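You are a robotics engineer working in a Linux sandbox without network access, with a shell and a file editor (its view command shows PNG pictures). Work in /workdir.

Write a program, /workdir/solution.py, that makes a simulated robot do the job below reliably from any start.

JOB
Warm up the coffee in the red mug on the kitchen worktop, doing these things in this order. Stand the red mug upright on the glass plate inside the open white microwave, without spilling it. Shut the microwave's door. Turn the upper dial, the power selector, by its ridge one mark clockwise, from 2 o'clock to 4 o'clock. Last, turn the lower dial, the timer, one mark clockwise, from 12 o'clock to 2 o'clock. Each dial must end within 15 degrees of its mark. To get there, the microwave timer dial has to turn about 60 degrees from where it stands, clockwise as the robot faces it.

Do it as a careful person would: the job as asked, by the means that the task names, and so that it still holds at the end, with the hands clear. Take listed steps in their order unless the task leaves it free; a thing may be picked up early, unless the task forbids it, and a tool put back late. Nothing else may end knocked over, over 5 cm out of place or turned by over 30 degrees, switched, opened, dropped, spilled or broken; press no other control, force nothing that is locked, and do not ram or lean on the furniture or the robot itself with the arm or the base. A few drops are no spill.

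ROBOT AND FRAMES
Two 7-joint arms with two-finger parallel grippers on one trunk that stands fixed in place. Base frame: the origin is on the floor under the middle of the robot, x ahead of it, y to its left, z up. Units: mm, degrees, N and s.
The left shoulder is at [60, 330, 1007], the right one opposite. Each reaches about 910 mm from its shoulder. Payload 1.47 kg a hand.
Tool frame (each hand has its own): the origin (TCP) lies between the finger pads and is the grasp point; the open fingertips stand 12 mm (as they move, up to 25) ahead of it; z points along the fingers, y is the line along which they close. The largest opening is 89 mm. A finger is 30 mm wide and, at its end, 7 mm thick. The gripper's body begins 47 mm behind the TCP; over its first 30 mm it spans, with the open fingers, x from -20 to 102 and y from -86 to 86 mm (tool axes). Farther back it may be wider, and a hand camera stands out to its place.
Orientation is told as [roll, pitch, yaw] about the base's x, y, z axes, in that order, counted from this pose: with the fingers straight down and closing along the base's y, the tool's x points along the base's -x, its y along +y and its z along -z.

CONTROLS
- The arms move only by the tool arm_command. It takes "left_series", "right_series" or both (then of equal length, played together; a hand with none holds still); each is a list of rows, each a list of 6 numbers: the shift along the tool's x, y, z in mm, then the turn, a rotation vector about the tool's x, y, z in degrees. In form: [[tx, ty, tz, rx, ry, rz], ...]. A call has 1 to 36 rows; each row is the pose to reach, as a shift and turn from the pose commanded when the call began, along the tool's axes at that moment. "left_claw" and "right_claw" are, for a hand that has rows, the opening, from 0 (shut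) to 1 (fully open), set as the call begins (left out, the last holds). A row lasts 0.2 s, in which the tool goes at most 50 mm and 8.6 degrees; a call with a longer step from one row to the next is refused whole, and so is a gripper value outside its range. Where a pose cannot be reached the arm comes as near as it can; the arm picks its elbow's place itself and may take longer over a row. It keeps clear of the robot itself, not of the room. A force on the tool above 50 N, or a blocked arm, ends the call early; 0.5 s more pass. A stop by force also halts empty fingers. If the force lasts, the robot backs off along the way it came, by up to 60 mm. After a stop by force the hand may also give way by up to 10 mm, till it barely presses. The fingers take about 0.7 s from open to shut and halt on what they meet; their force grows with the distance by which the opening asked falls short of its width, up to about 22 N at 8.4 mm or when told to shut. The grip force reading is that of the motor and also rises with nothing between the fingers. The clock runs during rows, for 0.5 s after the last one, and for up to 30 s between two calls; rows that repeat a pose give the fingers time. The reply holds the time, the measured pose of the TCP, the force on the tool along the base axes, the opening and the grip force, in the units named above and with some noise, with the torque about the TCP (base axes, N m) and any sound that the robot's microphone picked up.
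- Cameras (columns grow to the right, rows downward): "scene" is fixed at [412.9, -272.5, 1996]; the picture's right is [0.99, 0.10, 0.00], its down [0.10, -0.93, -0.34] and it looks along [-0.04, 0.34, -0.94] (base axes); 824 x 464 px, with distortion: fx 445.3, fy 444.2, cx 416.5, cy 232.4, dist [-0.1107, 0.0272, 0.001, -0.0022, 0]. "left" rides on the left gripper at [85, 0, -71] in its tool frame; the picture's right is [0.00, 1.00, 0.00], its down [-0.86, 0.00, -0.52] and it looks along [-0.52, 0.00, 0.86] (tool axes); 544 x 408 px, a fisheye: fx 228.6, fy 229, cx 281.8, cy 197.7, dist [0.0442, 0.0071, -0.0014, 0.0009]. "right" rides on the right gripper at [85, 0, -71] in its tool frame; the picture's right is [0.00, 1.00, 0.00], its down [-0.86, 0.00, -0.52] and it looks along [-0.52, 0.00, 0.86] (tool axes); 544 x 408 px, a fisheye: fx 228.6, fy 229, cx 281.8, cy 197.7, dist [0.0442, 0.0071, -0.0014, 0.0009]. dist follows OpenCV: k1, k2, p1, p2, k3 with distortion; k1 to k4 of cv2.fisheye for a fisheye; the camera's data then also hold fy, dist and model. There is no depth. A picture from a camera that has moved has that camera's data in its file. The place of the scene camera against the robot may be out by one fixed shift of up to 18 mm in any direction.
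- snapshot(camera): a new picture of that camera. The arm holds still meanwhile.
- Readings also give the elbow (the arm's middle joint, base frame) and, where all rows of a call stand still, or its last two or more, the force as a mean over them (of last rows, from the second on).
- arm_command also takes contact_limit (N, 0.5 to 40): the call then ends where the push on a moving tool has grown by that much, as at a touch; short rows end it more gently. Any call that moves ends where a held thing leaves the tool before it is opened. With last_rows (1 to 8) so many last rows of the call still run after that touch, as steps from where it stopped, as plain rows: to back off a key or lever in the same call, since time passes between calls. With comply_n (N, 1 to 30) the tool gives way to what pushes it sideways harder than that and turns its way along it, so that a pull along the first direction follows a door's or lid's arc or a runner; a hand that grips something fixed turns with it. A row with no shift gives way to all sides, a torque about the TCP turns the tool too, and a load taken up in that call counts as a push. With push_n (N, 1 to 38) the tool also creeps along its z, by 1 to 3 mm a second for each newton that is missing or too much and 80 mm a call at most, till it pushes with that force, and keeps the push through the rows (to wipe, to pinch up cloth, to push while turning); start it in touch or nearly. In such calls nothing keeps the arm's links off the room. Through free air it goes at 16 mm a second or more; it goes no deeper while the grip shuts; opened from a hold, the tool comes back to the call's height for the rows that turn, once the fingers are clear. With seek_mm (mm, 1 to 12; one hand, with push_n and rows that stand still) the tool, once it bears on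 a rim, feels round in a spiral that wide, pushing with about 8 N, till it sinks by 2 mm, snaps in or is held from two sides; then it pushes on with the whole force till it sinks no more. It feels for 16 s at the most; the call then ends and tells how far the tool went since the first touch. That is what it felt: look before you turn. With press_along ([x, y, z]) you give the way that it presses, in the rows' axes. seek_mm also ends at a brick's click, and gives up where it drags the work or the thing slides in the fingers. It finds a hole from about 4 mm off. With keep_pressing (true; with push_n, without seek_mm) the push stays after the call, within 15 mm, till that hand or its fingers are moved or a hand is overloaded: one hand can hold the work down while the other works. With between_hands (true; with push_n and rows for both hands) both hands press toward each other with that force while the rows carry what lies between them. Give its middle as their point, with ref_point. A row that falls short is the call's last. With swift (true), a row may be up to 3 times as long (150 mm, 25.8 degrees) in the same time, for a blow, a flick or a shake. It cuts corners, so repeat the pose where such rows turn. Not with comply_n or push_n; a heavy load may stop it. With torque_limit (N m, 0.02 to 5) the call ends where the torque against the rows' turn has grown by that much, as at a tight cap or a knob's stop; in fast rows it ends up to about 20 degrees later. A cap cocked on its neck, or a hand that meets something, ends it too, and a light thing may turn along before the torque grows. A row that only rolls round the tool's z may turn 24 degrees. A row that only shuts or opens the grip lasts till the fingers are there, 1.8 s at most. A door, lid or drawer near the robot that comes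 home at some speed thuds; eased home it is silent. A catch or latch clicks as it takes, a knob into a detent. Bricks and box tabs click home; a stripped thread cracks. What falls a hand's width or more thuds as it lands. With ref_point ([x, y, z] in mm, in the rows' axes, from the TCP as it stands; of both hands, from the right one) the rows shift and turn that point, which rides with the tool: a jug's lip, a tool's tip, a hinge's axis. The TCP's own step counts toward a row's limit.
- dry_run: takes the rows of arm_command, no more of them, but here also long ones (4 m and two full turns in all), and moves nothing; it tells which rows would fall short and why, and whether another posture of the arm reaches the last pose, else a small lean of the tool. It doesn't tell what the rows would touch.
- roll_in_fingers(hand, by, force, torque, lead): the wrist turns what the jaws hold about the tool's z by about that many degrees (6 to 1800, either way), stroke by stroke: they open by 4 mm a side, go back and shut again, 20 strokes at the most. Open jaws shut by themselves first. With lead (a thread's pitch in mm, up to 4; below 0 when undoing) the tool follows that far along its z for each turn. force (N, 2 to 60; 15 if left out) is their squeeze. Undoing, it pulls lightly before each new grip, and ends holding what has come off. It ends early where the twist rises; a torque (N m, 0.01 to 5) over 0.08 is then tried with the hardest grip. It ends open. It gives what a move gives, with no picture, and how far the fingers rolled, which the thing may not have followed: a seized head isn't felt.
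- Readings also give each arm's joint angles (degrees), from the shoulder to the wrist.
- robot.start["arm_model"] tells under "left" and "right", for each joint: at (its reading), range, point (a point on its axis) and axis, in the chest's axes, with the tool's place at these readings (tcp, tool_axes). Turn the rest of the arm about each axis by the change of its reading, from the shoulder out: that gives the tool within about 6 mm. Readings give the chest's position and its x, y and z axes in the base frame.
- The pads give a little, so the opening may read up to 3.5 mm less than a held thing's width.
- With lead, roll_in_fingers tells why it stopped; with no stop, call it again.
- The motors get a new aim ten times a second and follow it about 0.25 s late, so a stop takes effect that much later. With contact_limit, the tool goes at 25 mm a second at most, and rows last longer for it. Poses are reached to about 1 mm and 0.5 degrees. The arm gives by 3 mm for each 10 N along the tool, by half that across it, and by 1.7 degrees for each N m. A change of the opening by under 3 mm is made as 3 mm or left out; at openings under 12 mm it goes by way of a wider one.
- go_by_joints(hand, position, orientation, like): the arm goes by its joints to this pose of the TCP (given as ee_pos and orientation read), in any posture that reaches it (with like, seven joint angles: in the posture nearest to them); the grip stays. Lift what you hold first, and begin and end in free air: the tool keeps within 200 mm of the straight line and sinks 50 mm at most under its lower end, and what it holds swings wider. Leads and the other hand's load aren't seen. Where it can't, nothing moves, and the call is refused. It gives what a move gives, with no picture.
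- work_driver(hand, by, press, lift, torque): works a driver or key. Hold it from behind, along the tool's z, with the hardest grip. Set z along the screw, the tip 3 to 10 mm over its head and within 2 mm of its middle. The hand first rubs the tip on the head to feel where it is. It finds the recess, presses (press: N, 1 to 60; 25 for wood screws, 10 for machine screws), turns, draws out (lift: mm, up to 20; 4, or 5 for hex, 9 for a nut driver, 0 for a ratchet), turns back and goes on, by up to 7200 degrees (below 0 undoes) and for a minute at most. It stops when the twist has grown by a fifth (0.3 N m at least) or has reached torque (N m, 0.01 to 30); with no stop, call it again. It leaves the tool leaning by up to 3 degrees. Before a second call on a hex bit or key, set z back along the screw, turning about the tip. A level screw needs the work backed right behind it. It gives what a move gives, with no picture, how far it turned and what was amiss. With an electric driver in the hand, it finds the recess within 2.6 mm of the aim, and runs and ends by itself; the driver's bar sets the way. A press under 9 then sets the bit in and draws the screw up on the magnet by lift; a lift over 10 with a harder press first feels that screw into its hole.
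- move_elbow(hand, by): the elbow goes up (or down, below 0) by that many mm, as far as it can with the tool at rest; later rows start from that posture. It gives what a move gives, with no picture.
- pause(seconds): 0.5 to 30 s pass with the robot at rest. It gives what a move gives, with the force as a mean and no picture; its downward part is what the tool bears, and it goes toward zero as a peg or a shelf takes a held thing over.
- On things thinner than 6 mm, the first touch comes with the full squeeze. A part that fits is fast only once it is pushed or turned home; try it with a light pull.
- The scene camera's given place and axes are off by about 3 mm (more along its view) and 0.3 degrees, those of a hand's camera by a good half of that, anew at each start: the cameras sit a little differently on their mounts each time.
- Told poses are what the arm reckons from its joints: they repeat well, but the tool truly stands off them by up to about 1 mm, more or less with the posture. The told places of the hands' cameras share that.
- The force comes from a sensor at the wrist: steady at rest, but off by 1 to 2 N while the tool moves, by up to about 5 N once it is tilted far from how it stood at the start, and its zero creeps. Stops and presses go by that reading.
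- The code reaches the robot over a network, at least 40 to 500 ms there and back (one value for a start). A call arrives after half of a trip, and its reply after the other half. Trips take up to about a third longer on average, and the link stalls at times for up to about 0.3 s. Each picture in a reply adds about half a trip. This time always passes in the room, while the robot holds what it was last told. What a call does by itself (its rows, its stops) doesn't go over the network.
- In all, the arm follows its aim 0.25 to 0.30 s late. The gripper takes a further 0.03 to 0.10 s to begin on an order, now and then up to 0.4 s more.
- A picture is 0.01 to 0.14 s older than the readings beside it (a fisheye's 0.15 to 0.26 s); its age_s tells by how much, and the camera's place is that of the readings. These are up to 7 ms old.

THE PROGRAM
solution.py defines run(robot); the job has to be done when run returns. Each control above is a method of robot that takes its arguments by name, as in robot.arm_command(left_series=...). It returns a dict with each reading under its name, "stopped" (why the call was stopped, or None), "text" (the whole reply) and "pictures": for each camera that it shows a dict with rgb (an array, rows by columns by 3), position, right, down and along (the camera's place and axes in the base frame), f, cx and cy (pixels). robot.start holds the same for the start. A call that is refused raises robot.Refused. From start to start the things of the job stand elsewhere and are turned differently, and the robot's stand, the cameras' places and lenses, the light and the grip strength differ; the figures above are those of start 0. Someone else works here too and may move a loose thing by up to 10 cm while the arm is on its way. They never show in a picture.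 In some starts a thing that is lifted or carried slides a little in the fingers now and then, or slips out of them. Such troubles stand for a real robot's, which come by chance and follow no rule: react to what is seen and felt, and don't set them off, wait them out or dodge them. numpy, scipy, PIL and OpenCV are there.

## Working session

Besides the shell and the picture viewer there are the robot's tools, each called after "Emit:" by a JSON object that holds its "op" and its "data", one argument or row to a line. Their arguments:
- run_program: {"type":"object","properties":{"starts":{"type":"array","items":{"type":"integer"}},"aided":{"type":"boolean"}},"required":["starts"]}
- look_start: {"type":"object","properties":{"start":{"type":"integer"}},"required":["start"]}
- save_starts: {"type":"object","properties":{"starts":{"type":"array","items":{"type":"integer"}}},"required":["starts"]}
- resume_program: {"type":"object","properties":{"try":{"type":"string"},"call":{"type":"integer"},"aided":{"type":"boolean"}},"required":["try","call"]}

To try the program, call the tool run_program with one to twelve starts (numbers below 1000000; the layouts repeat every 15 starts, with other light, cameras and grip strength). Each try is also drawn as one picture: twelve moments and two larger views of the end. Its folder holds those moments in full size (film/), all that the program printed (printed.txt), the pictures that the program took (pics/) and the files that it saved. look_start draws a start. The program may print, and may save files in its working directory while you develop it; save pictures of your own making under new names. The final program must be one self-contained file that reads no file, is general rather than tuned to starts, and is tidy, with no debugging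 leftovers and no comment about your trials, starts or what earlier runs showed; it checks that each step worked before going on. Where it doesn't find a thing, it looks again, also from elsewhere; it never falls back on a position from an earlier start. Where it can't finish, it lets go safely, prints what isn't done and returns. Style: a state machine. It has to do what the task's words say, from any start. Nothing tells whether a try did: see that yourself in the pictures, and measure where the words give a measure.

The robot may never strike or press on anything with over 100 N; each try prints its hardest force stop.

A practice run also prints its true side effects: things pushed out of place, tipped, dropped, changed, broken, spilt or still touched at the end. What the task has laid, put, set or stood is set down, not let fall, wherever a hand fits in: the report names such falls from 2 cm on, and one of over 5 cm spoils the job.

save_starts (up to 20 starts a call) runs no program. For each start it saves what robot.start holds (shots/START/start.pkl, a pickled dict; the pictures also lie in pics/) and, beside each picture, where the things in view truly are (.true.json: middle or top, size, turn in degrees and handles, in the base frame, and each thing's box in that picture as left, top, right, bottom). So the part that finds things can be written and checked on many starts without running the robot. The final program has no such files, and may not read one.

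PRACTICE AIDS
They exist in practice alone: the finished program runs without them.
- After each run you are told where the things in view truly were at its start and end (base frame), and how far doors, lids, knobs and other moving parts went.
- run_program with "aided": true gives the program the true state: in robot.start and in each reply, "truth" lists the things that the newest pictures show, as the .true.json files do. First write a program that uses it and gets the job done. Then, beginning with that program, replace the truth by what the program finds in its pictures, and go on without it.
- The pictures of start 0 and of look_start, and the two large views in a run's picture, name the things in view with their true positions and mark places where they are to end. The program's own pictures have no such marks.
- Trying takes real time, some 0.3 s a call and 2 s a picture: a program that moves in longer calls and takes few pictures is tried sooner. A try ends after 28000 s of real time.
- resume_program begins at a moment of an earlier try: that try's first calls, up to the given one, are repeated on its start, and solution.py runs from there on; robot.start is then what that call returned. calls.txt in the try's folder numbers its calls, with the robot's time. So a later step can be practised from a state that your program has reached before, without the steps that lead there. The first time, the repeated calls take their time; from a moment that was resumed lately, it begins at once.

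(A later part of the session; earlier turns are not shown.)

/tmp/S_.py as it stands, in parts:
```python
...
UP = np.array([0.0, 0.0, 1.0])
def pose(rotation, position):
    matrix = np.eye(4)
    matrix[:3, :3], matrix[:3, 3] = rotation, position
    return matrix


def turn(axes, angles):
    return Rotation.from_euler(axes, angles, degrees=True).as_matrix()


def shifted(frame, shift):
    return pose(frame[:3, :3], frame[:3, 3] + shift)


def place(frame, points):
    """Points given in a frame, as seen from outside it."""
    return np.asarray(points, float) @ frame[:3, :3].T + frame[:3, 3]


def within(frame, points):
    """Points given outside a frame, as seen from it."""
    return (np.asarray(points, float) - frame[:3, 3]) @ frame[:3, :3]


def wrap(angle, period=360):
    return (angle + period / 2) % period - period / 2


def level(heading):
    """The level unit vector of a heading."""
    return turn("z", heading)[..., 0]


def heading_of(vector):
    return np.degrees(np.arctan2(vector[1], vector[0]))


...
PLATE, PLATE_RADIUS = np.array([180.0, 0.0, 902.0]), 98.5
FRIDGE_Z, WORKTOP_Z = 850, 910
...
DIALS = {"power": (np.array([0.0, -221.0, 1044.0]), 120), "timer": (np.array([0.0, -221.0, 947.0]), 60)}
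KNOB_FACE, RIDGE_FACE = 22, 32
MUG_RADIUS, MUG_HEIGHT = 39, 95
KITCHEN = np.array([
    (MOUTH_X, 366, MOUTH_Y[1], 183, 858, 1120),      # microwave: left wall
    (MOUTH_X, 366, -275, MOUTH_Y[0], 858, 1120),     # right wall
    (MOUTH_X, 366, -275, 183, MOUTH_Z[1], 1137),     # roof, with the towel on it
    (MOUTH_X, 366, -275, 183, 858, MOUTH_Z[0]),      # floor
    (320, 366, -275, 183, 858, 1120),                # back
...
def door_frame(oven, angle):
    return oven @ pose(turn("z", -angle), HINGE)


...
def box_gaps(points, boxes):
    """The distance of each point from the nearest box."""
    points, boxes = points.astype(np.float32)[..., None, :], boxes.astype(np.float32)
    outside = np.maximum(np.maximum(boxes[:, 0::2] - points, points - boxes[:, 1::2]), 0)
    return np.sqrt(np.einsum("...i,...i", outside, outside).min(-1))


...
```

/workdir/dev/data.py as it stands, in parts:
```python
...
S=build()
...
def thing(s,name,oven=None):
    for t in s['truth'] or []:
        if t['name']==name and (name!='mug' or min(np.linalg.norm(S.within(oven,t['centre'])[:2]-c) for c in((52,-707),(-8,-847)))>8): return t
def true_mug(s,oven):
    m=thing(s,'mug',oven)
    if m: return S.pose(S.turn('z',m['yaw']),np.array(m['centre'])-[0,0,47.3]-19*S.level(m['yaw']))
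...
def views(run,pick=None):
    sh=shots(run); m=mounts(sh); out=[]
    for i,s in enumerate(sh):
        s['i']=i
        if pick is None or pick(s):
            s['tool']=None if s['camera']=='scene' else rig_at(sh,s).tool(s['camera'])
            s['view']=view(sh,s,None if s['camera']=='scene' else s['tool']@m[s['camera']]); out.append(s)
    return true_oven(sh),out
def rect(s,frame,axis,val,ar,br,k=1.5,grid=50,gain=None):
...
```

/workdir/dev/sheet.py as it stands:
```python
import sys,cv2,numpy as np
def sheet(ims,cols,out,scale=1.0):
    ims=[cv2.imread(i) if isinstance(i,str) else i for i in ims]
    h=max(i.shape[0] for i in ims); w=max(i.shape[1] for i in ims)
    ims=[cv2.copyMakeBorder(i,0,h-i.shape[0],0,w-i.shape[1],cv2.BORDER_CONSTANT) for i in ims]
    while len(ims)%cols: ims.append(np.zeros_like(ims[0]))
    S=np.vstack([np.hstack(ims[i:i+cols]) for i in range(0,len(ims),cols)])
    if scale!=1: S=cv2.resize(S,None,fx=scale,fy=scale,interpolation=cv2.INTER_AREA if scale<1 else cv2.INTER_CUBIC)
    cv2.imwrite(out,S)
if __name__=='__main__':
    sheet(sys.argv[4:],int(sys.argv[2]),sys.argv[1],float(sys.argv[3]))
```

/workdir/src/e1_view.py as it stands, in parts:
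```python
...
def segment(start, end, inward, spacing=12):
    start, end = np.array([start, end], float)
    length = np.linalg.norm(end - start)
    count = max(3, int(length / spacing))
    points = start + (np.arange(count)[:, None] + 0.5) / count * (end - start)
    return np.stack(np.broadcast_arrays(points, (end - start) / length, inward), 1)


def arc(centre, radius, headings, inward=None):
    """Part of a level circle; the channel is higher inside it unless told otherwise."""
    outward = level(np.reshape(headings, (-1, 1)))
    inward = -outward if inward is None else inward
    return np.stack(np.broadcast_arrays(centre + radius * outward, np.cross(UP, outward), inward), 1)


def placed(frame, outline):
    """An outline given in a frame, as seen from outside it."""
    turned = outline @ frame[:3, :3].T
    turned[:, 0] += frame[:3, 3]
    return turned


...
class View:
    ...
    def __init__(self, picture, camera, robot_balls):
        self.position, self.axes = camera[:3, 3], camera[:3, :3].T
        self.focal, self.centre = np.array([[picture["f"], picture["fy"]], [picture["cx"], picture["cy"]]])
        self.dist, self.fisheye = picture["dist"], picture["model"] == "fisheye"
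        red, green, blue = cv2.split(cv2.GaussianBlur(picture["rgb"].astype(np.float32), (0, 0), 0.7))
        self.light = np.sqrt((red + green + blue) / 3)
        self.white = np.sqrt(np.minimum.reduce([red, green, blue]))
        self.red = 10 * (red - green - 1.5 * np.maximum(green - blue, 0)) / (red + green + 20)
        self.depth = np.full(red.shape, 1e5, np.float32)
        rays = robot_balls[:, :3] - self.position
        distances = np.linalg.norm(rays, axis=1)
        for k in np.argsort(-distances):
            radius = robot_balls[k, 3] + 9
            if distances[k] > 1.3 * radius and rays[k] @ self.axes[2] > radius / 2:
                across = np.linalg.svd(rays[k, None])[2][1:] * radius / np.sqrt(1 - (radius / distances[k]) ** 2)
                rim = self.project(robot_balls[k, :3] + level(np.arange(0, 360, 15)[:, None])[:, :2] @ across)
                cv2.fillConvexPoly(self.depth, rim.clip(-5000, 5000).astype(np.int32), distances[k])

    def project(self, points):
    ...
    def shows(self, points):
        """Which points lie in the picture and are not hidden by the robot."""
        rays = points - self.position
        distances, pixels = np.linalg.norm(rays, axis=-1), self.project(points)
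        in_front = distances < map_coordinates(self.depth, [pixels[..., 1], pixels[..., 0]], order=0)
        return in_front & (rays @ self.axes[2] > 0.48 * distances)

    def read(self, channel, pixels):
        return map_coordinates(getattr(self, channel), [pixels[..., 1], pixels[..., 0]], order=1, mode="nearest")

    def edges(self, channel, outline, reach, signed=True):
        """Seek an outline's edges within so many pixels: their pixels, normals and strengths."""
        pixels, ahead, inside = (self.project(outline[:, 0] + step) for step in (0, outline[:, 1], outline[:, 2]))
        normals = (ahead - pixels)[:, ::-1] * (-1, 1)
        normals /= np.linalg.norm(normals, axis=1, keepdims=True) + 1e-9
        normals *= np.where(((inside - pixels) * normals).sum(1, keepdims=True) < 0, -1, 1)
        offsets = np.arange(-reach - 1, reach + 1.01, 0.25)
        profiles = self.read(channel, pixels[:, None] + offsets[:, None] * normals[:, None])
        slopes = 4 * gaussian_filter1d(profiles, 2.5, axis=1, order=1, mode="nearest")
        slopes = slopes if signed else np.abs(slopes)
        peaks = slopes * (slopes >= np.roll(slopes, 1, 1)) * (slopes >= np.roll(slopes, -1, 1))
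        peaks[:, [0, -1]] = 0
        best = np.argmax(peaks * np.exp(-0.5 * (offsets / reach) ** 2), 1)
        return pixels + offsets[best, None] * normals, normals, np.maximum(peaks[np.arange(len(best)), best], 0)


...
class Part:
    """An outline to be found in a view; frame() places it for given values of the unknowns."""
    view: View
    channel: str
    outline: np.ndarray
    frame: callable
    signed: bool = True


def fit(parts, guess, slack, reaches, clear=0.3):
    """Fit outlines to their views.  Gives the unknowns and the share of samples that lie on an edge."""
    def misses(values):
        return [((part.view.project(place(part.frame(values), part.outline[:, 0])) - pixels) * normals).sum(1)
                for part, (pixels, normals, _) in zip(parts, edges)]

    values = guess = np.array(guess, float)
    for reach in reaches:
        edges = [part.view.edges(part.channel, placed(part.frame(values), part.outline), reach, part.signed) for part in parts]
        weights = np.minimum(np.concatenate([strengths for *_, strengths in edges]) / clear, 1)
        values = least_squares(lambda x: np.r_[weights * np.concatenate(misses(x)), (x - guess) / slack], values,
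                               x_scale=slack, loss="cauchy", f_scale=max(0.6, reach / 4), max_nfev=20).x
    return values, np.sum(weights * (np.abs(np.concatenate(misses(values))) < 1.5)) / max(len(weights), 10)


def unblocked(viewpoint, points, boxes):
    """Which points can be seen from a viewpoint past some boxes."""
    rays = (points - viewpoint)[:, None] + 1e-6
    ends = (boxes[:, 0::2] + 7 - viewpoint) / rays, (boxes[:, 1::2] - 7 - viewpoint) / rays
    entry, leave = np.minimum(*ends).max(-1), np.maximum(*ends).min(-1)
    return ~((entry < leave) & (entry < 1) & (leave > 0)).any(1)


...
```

View /workdir/pics/o1.png

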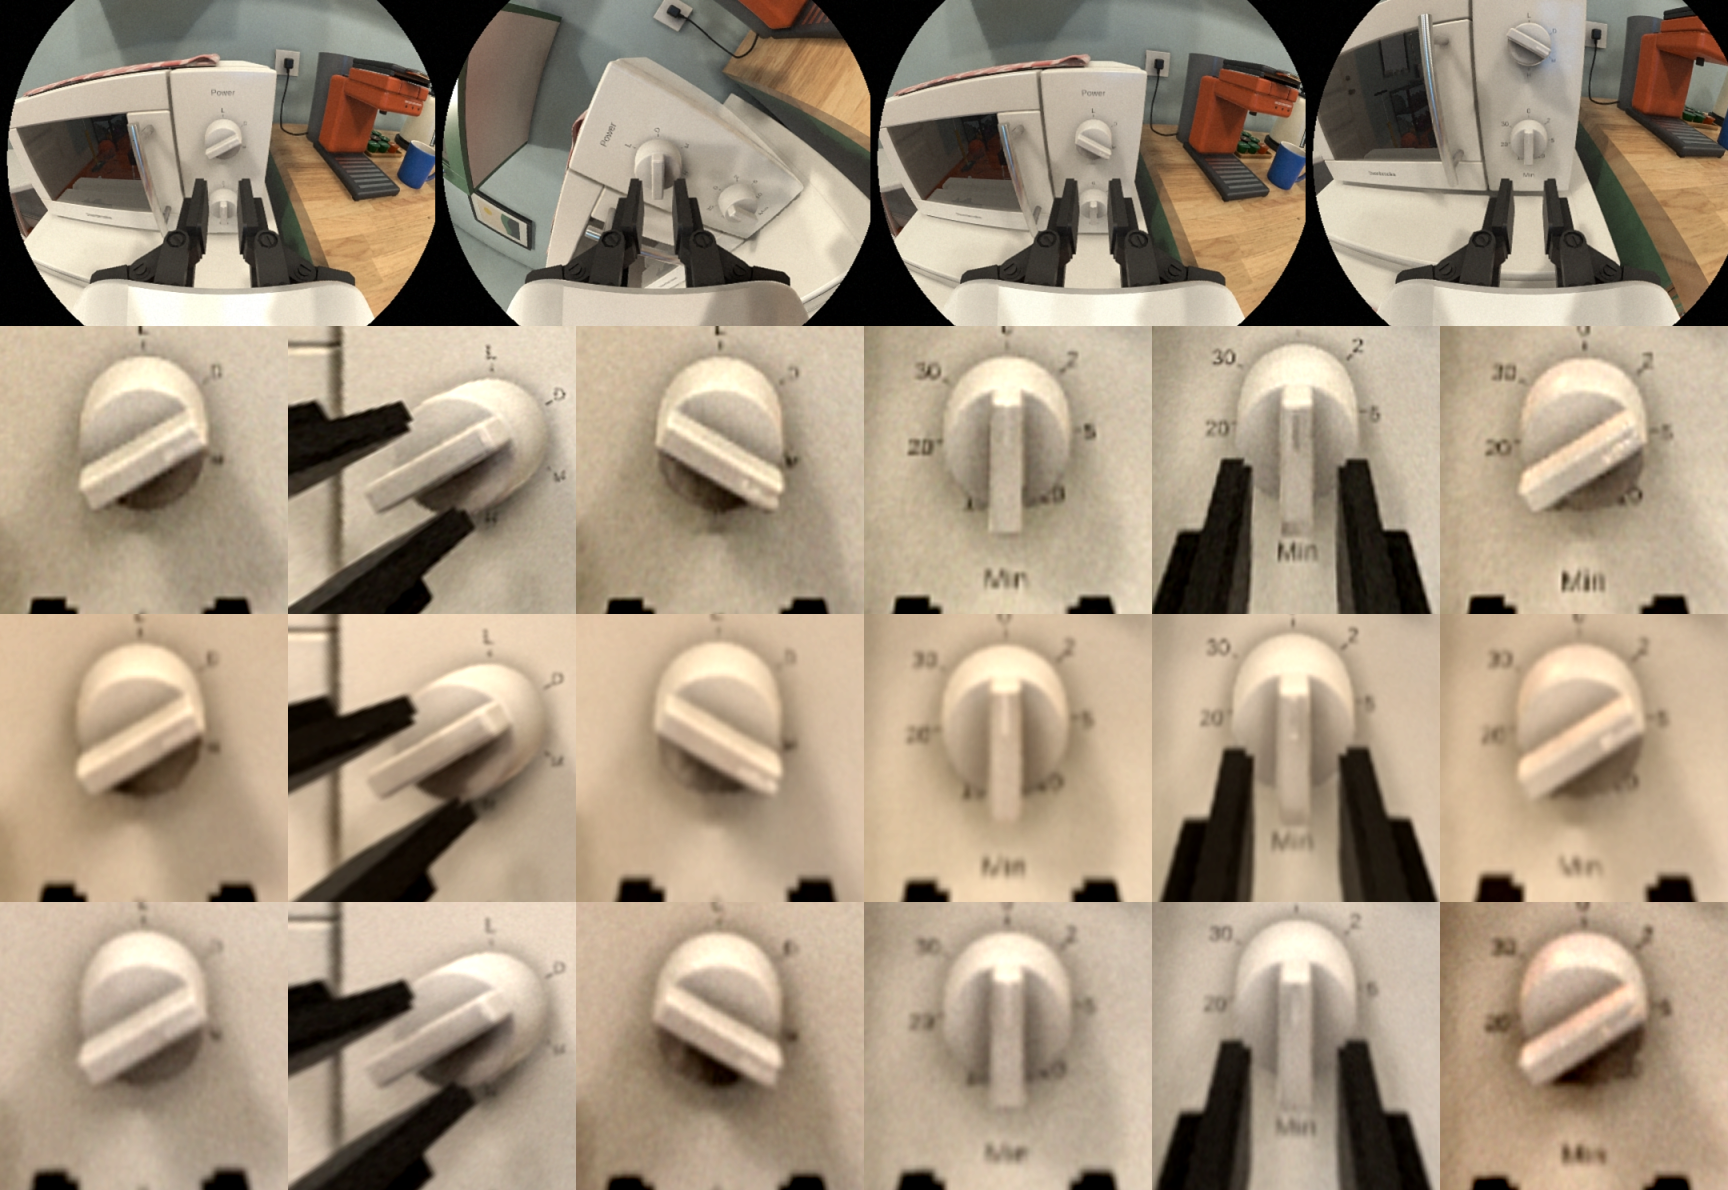

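```bash
cd /workdir/src; python3 - <<'E'
import re
p='e1_view.py'; s=open(p).read()
s=s.replace("        self.white = np.sqrt(np.minimum.reduce([red, green, blue]))\n","")
s=s.replace('''def fit(parts, guess, slack, reaches, clear=0.3):
    """Fit outlines to their views.  Gives the unknowns and the share of samples that lie on an edge."""
''','''def fit(parts, guess, slack, reaches, clear=0.3):
    """Fit outlines to their views.  Gives the unknowns and the share of shown samples that lie on an edge."""
''')
s=s.replace('''def arc(centre, radius, headings, inward=None):
    """Part of a level circle; the channel is higher inside it unless told otherwise."""
    outward = level(np.reshape(headings, (-1, 1)))
    inward = -outward if inward is None else inward
    return np.stack(np.broadcast_arrays(centre + radius * outward, np.cross(UP, outward), inward), 1)
''','''def arc(height, radius, headings, sign):
    """Part of a level circle; the channel is higher outside it (sign 1) or inside it (sign -1)."""
    outward = level(headings[:, None])
    return np.stack([height * UP + radius * outward, np.cross(UP, outward), sign * outward], 1)
''')
s=s.replace('''    def read(self, channel, pixels):
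        return map_coordinates(getattr(self, channel), [pixels[..., 1], pixels[..., 0]], order=1, mode="nearest")
''','''    def read(self, channel, pixels):
        return map_coordinates(getattr(self, channel), [pixels[..., 1], pixels[..., 0]], order=1, mode="nearest")

    def at(self, channel, points):
        return self.read(channel, self.project(points))
''')
s=s.replace('''    def edges(self, channel, outline, reach, signed=True):''','''    def edges(self, channel, outline, reach):''')
s=s.replace("        slopes = slopes if signed else np.abs(slopes)\n","")
s=s.replace("    frame: callable\n    signed: bool = True\n","    frame: callable\n")
s=s.replace(", reach, part.signed) for part in parts]",", reach) for part in parts]")
open(p,'w').write(s)
E
cat > e2_finding.py <<'E'
# ------------------------------------------------------------------------------ finding things

AHEAD, LEFT = np.eye(3)[:2]
OVEN_OUTLINE = np.concatenate([segment(*edge, spacing=18) for edge in (
    ((-180, -357.5, 909.4), (150, -357.5, 909.4), -LEFT),      # worktop
    ((-190, -800, 871.5), (-190, -365, 871.5), UP),
    ((-115, -323.2, 847), (20, -323.2, 847), LEFT),            # fridge
    ((-112, -300, 848.5), (-112, 200, 848.5), AHEAD),
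    ((1, -277, 870), (1, -277, 1110), LEFT),                   # the microwave's case
    ((10, -278.5, 1117), (350, -278.5, 1117), LEFT),
    ((40, 185, 1117), (350, 185, 1117), -LEFT),
    ((353, -270, 1118.5), (353, 180, 1118.5), -AHEAD),
    ((31, -160, 863), (31, 170, 863), UP),
    ((30.5, -145, 1092), (30.5, 145, 1092), -UP),              # its mouth
    ((32, 156, 895), (32, 156, 1085), -LEFT),
    ((27.5, -145, 888), (27.5, 145, 888), UP),
)])
PANEL_OUTLINE = np.concatenate([segment((x, y, 880), (x, y, 1105), sign * LEFT, 8)
                                for x, y, sign in ((1.4, -275.5, 1), (2.8, -165, -1), (2.6, -161.2, 1))])
INNER_WINDOW, OUTER_WINDOW = (np.concatenate([
    segment((top, -50, 1074.6), (top, -282, 1074.6), UP), segment((low, -50, 914), (low, -282, 914), -UP),
    segment((near, -44, 920), (near, -44, 1068), LEFT), segment((far, -288, 920), (far, -288, 1068), -LEFT)])
    for top, low, near, far in ((28.3, 9, 9, 28), (2, -1.6, 0.4, -1)))
SOLIDS = np.array([(0, 366, -275, -166, 858, 1120), (30, 366, 154, 183, 858, 1120), (30, 366, -275, 183, 1092, 1120),
                   (30, 366, -275, 183, 858, 887), (-186, 366, -319, 223, 0, 850), (-189, 411, -1800, -357, 0, 910)], float)
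SURFACES = [((-180, 200), (-1100, -365), WORKTOP_Z), ((-180, -10), (-310, 220), FRIDGE_Z), ((80, 280), (-100, 100), PLATE[2])]


def floor_frame(values):
    return pose(turn("z", values[2]), (*values[:2], 0))


def in_sight(view, oven, frame, outline):
    """The samples of an outline that neither the robot nor the furniture hides."""
    points = place(frame, outline[:, 0])
    return outline[view.shows(points) & unblocked(within(oven, view.position), within(oven, points), SOLIDS)]


def oven_scores(views, guesses, gap):
    """For each guess (x, y, heading): how well light and dark lie on the two sides of the oven's outline."""
    outline = np.einsum("nij,kmj->nkmi", turn("z", guesses[:, 2:]), OVEN_OUTLINE[::2])
    points, inward = outline[:, :, 0] + guesses[:, None] * (1, 1, 0), outline[:, :, 2]
    contrasts = (view.at("light", points + gap * inward) - view.at("light", points - gap * inward) for view in views)
    return sum((np.tanh(contrast / 1.5) * view.shows(points)).mean(1) for view, contrast in zip(views, contrasts))


def find_oven(views):
    """The oven frame that fits some views best, and the share of its outline that is seen there."""
    guesses = np.mgrid[400:1000:25, -400:600:25, -30:31:6].reshape(3, -1).T
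    scores = np.concatenate([oven_scores(views, some, 20) for some in np.array_split(guesses, 10)])
    around = np.mgrid[-16:17:8, -16:17:8, -4:5:2].reshape(3, -1).T
    found = []
    for _ in range(5):
        near = guesses[scores.argmax()] + around
        scores[np.abs(guesses - near.mean(0)).max(1) < 40] = -np.inf
        values = near[oven_scores(views, near, 7).argmax()]
        oven = floor_frame(values)
        parts = [Part(view, "light", in_sight(view, oven, oven, OVEN_OUTLINE), floor_frame) for view in views]
        found.append(fit(parts, values, (20, 20, 4), (5, 3, 2)))
    values, support = max(found, key=lambda result: result[1])
    return floor_frame(values), support


def refit_panel(view, oven):
    """The oven frame, shifted sideways to fit a close view of the panel."""
    def frame(shift):
        return oven @ pose(np.eye(3), shift * LEFT)

    shift, support = fit([Part(view, "light", in_sight(view, oven, oven, PANEL_OUTLINE), frame)], [0], 3, (5, 3, 2))
    return frame(shift), support


def find_door(view, oven):
    """The door's angle, told by its dark window, and the share of that outline that is seen."""
    def window(angle):
        frame = door_frame(oven, angle)
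        return in_sight(view, oven, frame, INNER_WINDOW if within(frame, view.position)[0] > 14 else OUTER_WINDOW)

    def score(angle):
        points, _, inward = placed(door_frame(oven, angle), window(angle)).transpose(1, 0, 2)
        return np.tanh((view.at("light", points + 8 * inward) - view.at("light", points - 8 * inward)) / 4).sum()

    guess = max(np.arange(0, 111, 1.5), key=score)
    (angle,), support = fit([Part(view, "light", window(guess), lambda x: door_frame(oven, *x))], [guess], 5, (5, 3, 2))
    return angle, support


def mug_outline(eye):
    """The edges of the mug's red wall as seen from a point, both in the mug's frame."""
    toward, distance = heading_of(eye), np.hypot(*eye[:2])
    edges = [arc(MUG_HEIGHT + 0.5, 37.8, toward + np.linspace(-100, 100, 25), 1)]
    if distance > 1.8 * MUG_RADIUS:
        half = np.degrees(np.arccos(MUG_RADIUS / distance))
        edges.append(arc(7, 38, toward + half * np.linspace(-0.7, 0.7, 9), -1))
        for outward in level(toward + np.array([[half], [-half]])):
            edges.append(segment(38 * outward + 15 * UP, MUG_RADIUS * outward + 85 * UP, -outward, 8))
    return np.concatenate(edges)


def fit_mug(view, mug, slack):
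    """Shift a mug along its axes to fit a view; gives its frame and the share of its outline that is seen."""
    def frame(shift):
        return mug @ pose(np.eye(3), shift)

    scale = view.focal[0] / np.linalg.norm(view.position - place(mug, MUG_HEIGHT * UP))
    for reaches in (np.geomspace(max(4, 1.2 * scale * max(slack)), 3, 4), (3, 2)):
        outline = mug_outline(within(mug, view.position))
        part = Part(view, "red", outline[view.shows(place(mug, outline[:, 0]))], frame)
        shift, support = fit([part], (0, 0, 0), slack, reaches)
        mug = frame(shift)
    return mug, support


def wall_contrast(view, feet):
    """For each place: how much redder a mug's wall would be there than what lies round it."""
    wall = [MUG_RADIUS * level(heading) + z * UP for heading in (-50, -25, 0, 25, 50) for z in (20, 48, 76)]
    surround = [(0, y, z) for y in (-50, 50) for z in (20, 48, 76)] + [(0, y, MUG_HEIGHT) for y in (-18, 0, 18)] \
        + [55 * level(heading) for heading in (-30, 0, 30)]
    turns = turn("z", heading_of((view.position - feet).T)[:, None])
    wall, surround = (feet[:, None] + np.einsum("nij,kj->nki", turns, points) for points in (wall, surround))
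    return (view.at("red", wall).clip(0, 5) * view.shows(wall)).mean(1) - view.at("red", surround).clip(0, 5).mean(1)


def find_foot(view, oven):
    """The red mug, wherever it stands in a view, with its handle yet unknown; None if it is not seen."""
    feet = np.vstack([np.mgrid[x0:x1:7, y0:y1:7, z:z + 1].reshape(3, -1).T for (x0, x1), (y0, y1), z in SURFACES])
    feet = place(oven, feet[box_gaps(feet + 50 * UP, KITCHEN) > 30])
    contrast = wall_contrast(view, feet)
    mug, support = fit_mug(view, pose(np.eye(3), feet[contrast.argmax()]), (8, 8, 0.1))
    return mug, support, contrast.max()


def find_handle(views, foot, expected=None):
    """The handle's heading, and how plainly it shows beside the mug; hidden, it is put mid in the blind range."""
    headings = np.arange(0, 360, 2)
    bow = [(55 + 17 * np.cos(at), 0, 55 + 24 * np.sin(at)) for at in np.linspace(-1.9, 1.9, 14)]
    points = np.einsum("nij,kj->nki", turn("z", headings[:, None]), bow) + foot
    body = foot + [(MUG_RADIUS + 2) * level(heading) + z * UP for heading in range(0, 360, 15) for z in (3, MUG_HEIGHT)]
    scores = np.zeros(len(headings))
    for view in views:
        covered = np.zeros(view.red.shape, np.uint8)
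        cv2.fillConvexPoly(covered, cv2.convexHull(view.project(body).round().astype(np.int32)), 1)
        pixels = view.project(points)
        beside = view.shows(points) & ~map_coordinates(covered, [pixels[..., 1], pixels[..., 0]], order=0).astype(bool)
        red = np.median(view.at("red", foot + MUG_RADIUS * level(heading_of(view.position - foot)) + np.outer(range(20, 80, 5), UP)))
        scores += ((2 * view.read("red", pixels) / red - 1).clip(-1, 1) * beside).mean(1)
    scores = gaussian_filter1d(scores, 2, mode="wrap")
    best = headings[scores > scores.max() - 0.05]
    return heading_of(level(best[:, None]).mean(0)), scores.max()


def find_ridge(view, oven, name):
    """How far a dial's ridge is turned clockwise from upright, and how many times plainer than other angles that is."""
    angles = np.arange(180)
    patch = np.moveaxis(np.mgrid[-RIDGE_FACE:1 - RIDGE_FACE, -10:10.1:0.5, -13:14][:, 0], 0, -1)
    points = place(oven, DIALS[name][0] + np.einsum("nij,klj->nkli", turn("x", angles[:, None]), patch))
    sharpness = (np.diff(view.at("light", points).mean(2)) ** 2).sum(1)
    return gaussian_filter1d(sharpness, 2, mode="wrap").argmax(), sharpness.max() / np.median(sharpness)


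E
cat > /tmp/t1.py <<'E'
import sys; sys.path.insert(0,'/workdir/dev')
from data import *
np.set_printoptions(suppress=True,precision=1)
def err(o,f): d=np.linalg.inv(o)@f; return f'{d[0,3]:+5.1f} {d[1,3]:+5.1f} {S.heading_of(d[:,0]):+5.2f}'
for n in range(15):
    o,V=views(n,lambda s:s['i']<5)
    t=time.time(); line=f'{n:2d}'
    for ids in((3,4),(1,2),(3,),(4,)):
        f,q=S.find_oven([V[i]['view'] for i in ids]); line+=f' | {err(o,f)} q{q:.2f}'
    for i in(2,3,4): a,q=S.find_door(V[i]['view'],o); line+=f' d{a:.1f} {q:.2f}'
    print(line,f'{time.time()-t:.0f}s')
E
export OMP_NUM_THREADS=1 OPENBLAS_NUM_THREADS=1; python3 /tmp/t1.py
```

```text
 0 |  +1.8  -0.7 -0.15 q0.96 |  +0.8  -0.7 -0.09 q0.90 |  +1.6  -0.1 -0.10 q0.95 |  +2.0  -1.6 -0.27 q0.97 d89.8 0.99 d89.4 1.00 d89.8 0.95 4s
 1 |  +2.4  -0.6 -0.29 q0.96 |  +1.5  -0.4 -0.33 q0.92 |  +1.7  -0.6 -0.21 q0.95 |  +2.8  -0.5 -0.60 q0.96 d89.9 0.99 d90.1 1.00 d90.2 1.00 3s
 2 |  +0.5  -0.4 +0.01 q0.96 |  -0.1  +0.7 +0.06 q0.96 |  +1.1  -0.2 -0.06 q0.97 |  -0.1  -0.8 +0.24 q0.95 d90.1 0.94 d89.3 1.00 d89.6 0.98 3s
 3 |  -0.6  -0.1 +0.01 q0.96 |  -2.2  -0.3 -0.06 q0.96 |  +0.1  -0.4 -0.06 q0.96 |  -1.0  +0.1 -0.01 q0.97 d90.2 0.90 d89.9 1.00 d89.7 0.97 3s
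 4 |  -0.8  -0.6 +0.09 q0.95 |  -1.9  +0.1 +0.05 q0.98 |  -0.5  -0.8 +0.09 q0.94 |  -0.7  -0.0 -0.24 q0.97 d90.0 0.95 d88.6 1.00 d90.1 0.99 3s
 5 |  +1.0  +1.5 -0.14 q0.94 |  +0.7  +1.8 -0.17 q0.87 |  +2.4  +1.4 -0.29 q0.92 |  +0.1  +1.4 +0.09 q0.97 d90.3 0.94 d92.3 1.00 d90.1 1.00 3s
 6 |  -0.5  +0.5 +0.07 q0.94 |  -1.9  +0.4 +0.07 q0.94 |  +2.2  +1.6 -0.16 q0.90 |  -1.3  -0.0 -0.10 q0.97 d89.9 0.92 d91.9 1.00 d89.6 0.97 3s
 7 |  +0.1  -0.1 +0.09 q0.96 |  -1.2  +0.1 +0.03 q0.93 |  +1.3  +0.1 -0.01 q0.94 |  -0.4  +0.1 -0.07 q0.97 d90.1 0.97 d89.3 1.00 d89.9 0.99 3s
 8 |  -0.6  -0.0 -0.03 q0.96 |  -1.0  -1.8 -0.06 q0.91 |  +0.2  -0.5 -0.10 q0.96 |  -1.0  +0.9 -0.17 q0.97 d90.1 1.00 d88.9 1.00 d90.0 1.00 3s
 9 |  -0.3  -0.6 +0.01 q0.95 |  -0.0  -0.8 +0.03 q0.94 |  -0.6  -0.6 +0.04 q0.95 |  -0.1  -0.7 -0.01 q0.96 d89.9 1.00 d88.4 1.00 d89.4 0.99 3s
10 |  +0.4  +1.2 +0.09 q0.96 |  +1.0  +1.5 -0.05 q0.88 |  -0.5  +1.9 +0.21 q0.94 |  +1.0  +0.4 -0.23 q0.97 d90.0 1.00 d91.0 1.00 d89.8 1.00 3s
11 |  -0.2  -0.4 -0.04 q0.95 |  +0.3  -0.3 -0.09 q0.89 |  +0.3  -1.1 -0.10 q0.93 |  -0.5  +0.2 -0.02 q0.96 d35.6 0.24 d88.9 1.00 d89.8 0.99 3s
12 |  -0.2  +1.5 +0.05 q0.94 |  +1.3  +1.7 -0.10 q0.89 |  +0.1  +1.3 +0.03 q0.94 |  -0.5  +1.8 -0.15 q0.95 d90.2 0.72 d90.4 1.00 d90.4 1.00 3s
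13 |  +0.9  +0.3 -0.09 q0.96 |  +1.8  +0.1 -0.14 q0.86 |  +0.7  -0.7 -0.10 q0.95 |  +0.6  +1.7 +0.25 q0.98 d90.5 0.97 d89.5 1.00 d91.3 0.84 3s
14 |  +0.9  -0.0 +0.18 q0.90 |  +1.6  -1.4 +0.05 q0.85 |  +1.1  +0.9 +0.18 q0.87 |  +0.8  -0.8 +0.22 q0.94 d90.0 0.88 d88.8 1.00 d90.2 0.96 3s
```

```bash
cat > /tmp/t2.py <<'E'
import sys; sys.path.insert(0,'/workdir/dev')
from data import *
np.set_printoptions(suppress=True,precision=1)
for n in range(15):
    o,V=views(n,lambda s:s['i']<5)
    m=next(true_mug(s,o) for s in V if true_mug(s,o) is not None)
    t=time.time(); line=f'{n:2d} yaw{S.heading_of(m[:,0]):5.0f}'
    for i in(1,3,4):
        f,q,c=S.find_foot(V[i]['view'],o); d=f[:3,3]-m[:3,3]
        line+=f' | {d[0]:+5.1f} {d[1]:+5.1f} q{q:.2f} c{c:.1f}'
        if np.linalg.norm(d)<10:
            h,sc=S.find_handle([V[i]['view']],f[:3,3]); line+=f' h{S.wrap(h-S.heading_of(m[:,0])):+4.0f} {sc:.2f}'
        else: line+=' '*11
    print(line,f'{time.time()-t:.0f}s')
E
cat > /tmp/t3.py <<'E'
import sys; sys.path.insert(0,'/workdir/dev')
from data import *
np.set_printoptions(suppress=True,precision=1)
for n in range(15):
    o,V=views(n,lambda s:s['tag'] in('set_power','set_timer','shut_door'))
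    line=f'{n:2d}'
    for k,s in enumerate(V):
        if s['tag']=='shut_door':
            a,q=S.find_door(s['view'],o); t=thing(s,'microwave door'); line+=f" D{a-(t['now'] if t else np.nan):+.1f}/{q:.1f}"; continue
        name=s['tag'][4:]
        if abs(S.within(o,s['tool'][:3,3])[0])<100: continue
        f,q=S.refit_panel(s['view'],S.shifted(o,[0,2,0])); a,c=S.find_ridge(s['view'],o,name); t=thing(s,f'microwave {name} dial')
        line+=f" | y{f[1,3]-o[1,3]:+.1f} q{q:.1f} a{S.wrap(a-t['now'],180):+.0f} c{c:.0f}"
    print(line)
E
export OMP_NUM_THREADS=1 OPENBLAS_NUM_THREADS=1; python3 /tmp/t2.py; python3 /tmp/t3.py
```

```text
 0 yaw  167 |  -3.1  -2.5 q0.50 c0.6 h +97 0.00 |  -3.1  -2.2 q0.81 c4.3 h-167 0.00 |  -5.9  +0.1 q0.97 c4.3 h +54 0.00 0s
 1 yaw  137 |  -4.3  +1.3 q0.79 c3.5 h-156 0.00 |  -4.0  -0.2 q0.85 c4.4 h-148 0.00 |  -7.5  +3.9 q1.00 c0.8 h +77 0.00 0s
 2 yaw  153 |  -4.7  +0.3 q0.77 c4.3 h+156 0.00 |  -3.8  +0.4 q0.92 c4.1 h+166 0.00 | +193.4 +23.6 q0.25 c0.1            0s
 3 yaw  -31 |  -0.7  +0.9 q0.85 c1.0 h +79 0.00 |  -0.3  -0.3 q0.83 c4.2 h +10 0.00 | +224.1 -82.1 q0.28 c0.2            0s
 4 yaw  159 |  -3.1  -3.7 q0.93 c1.9 h +99 0.00 |  -3.2  +0.3 q0.74 c4.2 h-169 0.00 | +33.0  +3.9 q0.27 c0.6            0s
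 5 yaw  -62 |  -1.3  -0.2 q0.67 c4.1 h +57 -0.02 |  -2.6  -1.2 q0.82 c4.4 h +39 0.00 | +184.8 -90.5 q0.35 c0.2            0s
 6 yaw   72 |  -3.6  +6.9 q0.91 c1.9 h -25 0.00 |  -1.0  +2.7 q0.87 c4.4 h-107 0.00 | +213.3 -19.9 q0.25 c0.1            0s
 7 yaw   88 |  +2.2  +0.1 q0.79 c2.5 h -50 0.00 |  +0.5  +0.2 q0.76 c4.2 h-114 0.00 | +199.8  -6.2 q0.43 c0.1            0s
 8 yaw   85 |  -1.8  -0.1 q0.73 c4.2 h-105 0.00 |  -2.6  +1.9 q0.88 c4.2 h-112 0.00 | +225.5 -49.5 q0.31 c0.1            0s
 9 yaw -146 |  -5.2  -1.3 q0.82 c3.9 h +94 -0.25 |  -3.8  -0.3 q0.90 c4.4 h+118 0.00 | +162.4 -49.7 q0.31 c0.1            0s
10 yaw  -36 |  +1.5  +1.5 q0.78 c4.6 h -37 0.00 |  +1.5  +0.4 q0.72 c4.3 h  +4 0.00 | +228.9 -42.7 q0.34 c0.2            0s
11 yaw   50 |  +0.3  -3.8 q0.79 c4.9 h  -9 0.00 |  -0.7  -0.2 q0.91 c4.1 h -34 -0.00 |  -4.4  +4.2 q0.89 c1.9 h+166 0.00 0s
12 yaw  -92 |  -0.6  -4.7 q1.00 c1.5 h +46 0.00 |  -2.5  -1.8 q0.91 c4.3 h +84 0.00 |  -5.7  +4.6 q0.83 c1.6 h -51 0.00 0s
13 yaw   29 |  -0.7  -2.6 q0.73 c4.6 h +20 0.00 |  -0.9  -0.3 q0.83 c4.2 h -26 -0.00 | +41.8  +4.8 q0.39 c0.6            0s
14 yaw  169 | +170.7 -387.5 q0.41 c0.1            |  -2.7  +0.8 q0.68 c4.4 h-150 0.00 |  -1.4  +0.4 q0.87 c4.5 h +65 0.00 0s
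 0 D-1.7/0.9 D-0.1/1.0 D+0.0/1.0 | y+0.1 q1.0 a+0 c23 | y-0.0 q1.0 a+0 c24 | y-0.1 q1.0 a+1 c46 | y-0.2 q1.0 a-0 c29
 1 D-2.0/0.9 D-1.6/0.6 D-0.1/0.9 | y+0.6 q1.0 a+0 c20 | y+0.9 q1.0 a+0 c19 | y+0.6 q1.0 a+0 c45 | y+0.9 q1.0 a+0 c30
 2 D-1.9/0.8 D-0.1/0.8 D+0.1/1.0 | y+0.3 q1.0 a+0 c23 | y-0.0 q1.0 a-1 c26 | y-0.3 q1.0 a+0 c33 | y+0.1 q1.0 a-0 c29
 3 D-1.7/0.8 D+0.1/1.0 D+0.3/1.0 | y+0.2 q1.0 a+0 c20 | y+0.4 q1.0 a-1 c21 | y+0.0 q1.0 a+0 c35 | y+0.0 q1.0 a+0 c23
 4 D-1.7/0.8 D-0.1/1.0 D-0.1/1.0 | y+0.6 q1.0 a+0 c20 | y+0.2 q1.0 a-0 c21 | y+0.3 q1.0 a+0 c41 | y+0.6 q1.0 a-1 c23
 5 D-2.2/0.7 D-0.2/1.0 D-0.1/1.0 | y-1.0 q1.0 a+0 c22 | y-1.1 q1.0 a+0 c23 | y-1.5 q0.9 a+0 c38 | y-1.5 q1.0 a+0 c25
 6 D-1.6/0.8 D-0.2/1.0 D-0.1/1.0 | y-0.8 q1.0 a+0 c23 | y-0.8 q1.0 a+1 c23 | y-1.0 q1.0 a+0 c44 | y-1.3 q1.0 a-0 c28
 7 D-1.9/0.8 D-0.4/1.0 D-0.1/1.0 | y+0.0 q1.0 a+0 c20 | y+0.4 q1.0 a-0 c21 | y-0.3 q1.0 a+0 c41 | y-0.3 q1.0 a+0 c25
 8 D-1.6/0.8 D-0.2/1.0 D-0.2/1.0 | y+0.8 q1.0 a+0 c25 | y+0.7 q1.0 a+0 c23 | y+0.4 q1.0 a+1 c50 | y+0.3 q1.0 a+0 c31
 9 D-1.9/0.8 D+0.1/0.9 D+0.4/0.8 | y+1.4 q1.0 a+0 c24 | y+1.5 q1.0 a+0 c24
10 D-1.8/0.6 D-0.1/1.0 D+0.1/0.9 | y+0.3 q1.0 a+0 c21 | y-0.5 q1.0 a-1 c20 | y-0.2 q1.0 a+1 c44 | y-0.3 q1.0 a+0 c24
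11 D-1.7/0.8 D-0.1/1.0 D+0.0/1.0 | y-0.5 q1.0 a+0 c25 | y-0.7 q1.0 a+1 c21 | y-0.9 q1.0 a+1 c57 | y-0.9 q1.0 a-1 c26
12
13 D-1.9/0.7 D-0.5/0.8 D-0.7/0.9 | y+0.0 q1.0 a+0 c23 | y-0.1 q1.0 a-0 c23 | y-0.4 q1.0 a+1 c50 | y-0.2 q1.0 a-1 c30
14 D-0.1/0.9 D-0.3/0.8 D-0.1/0.9 | y+1.2 q1.0 a-1 c21 | y+1.6 q1.0 a-1 c22 | y+1.4 q1.0 a+1 c38 | y+1.5 q1.0 a-0 c24
```

```bash
cat > /tmp/t4.py <<'E'
import sys; sys.path.insert(0,'/workdir/dev')
from data import *
R=[]
bow=np.array([(55 + 17 * np.cos(at), 0, 55 + 24 * np.sin(at)) for at in np.linspace(-1.9, 1.9, 14)])
for n,i in((6,3),(7,3),(8,3),(12,3),(9,3),(0,4),(14,4),(1,3)):
    o,V=views(n,lambda s:s['i']==i); s=V[0]; m=true_mug(s,o)
    f,q,c=S.find_foot(s['view'],o); m[:3,3]=f[:3,3]
    im=rect(s,m,'y',0,(-50,90),(120,-10),k=3,grid=20)
    for p in bow: cv2.circle(im,(int((p[0]+50)*3),int((120-p[2])*3)),2,(0,255,0),-1)
    R.append(im); print(n,s['view'].at('red',S.place(m,bow)).round(1))
sheet(R,4,'/workdir/pics/o1.png')
E
export OMP_NUM_THREADS=1 OPENBLAS_NUM_THREADS=1; python3 /tmp/t4.py
```

```text
6 [0.7 2.5 3.  2.7 2.4 2.3 2.4 2.6 2.8 3.  3.  3.1 2.9 2.7]
7 [0.2 1.8 2.8 2.7 2.2 2.1 2.3 2.7 3.  2.9 2.9 3.  2.9 2.8]
8 [1.4 2.9 3.1 2.3 1.8 1.7 2.  2.5 3.  3.1 3.  3.1 2.8 2.6]
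12 [1.5 2.7 3.2 2.9 2.5 2.3 2.7 2.7 2.8 2.9 3.  2.9 2.9 2.8]
9 [0.1 1.8 2.7 2.2 1.5 1.6 2.2 2.8 3.  3.  3.  2.8 2.7 2.5]
0 [2.1 2.7 1.8 0.5 0.3 0.7 1.8 2.9 3.1 2.9 2.7 2.6 2.7 3. ]
14 [2.1 2.4 2.4 1.4 0.9 1.5 2.6 2.9 3.  2.9 2.6 2.3 2.7 2.9]
1 [2.4 3.1 2.7 1.6 0.9 1.2 2.3 3.1 3.2 3.1 3.  2.6 2.9 2.9]
```

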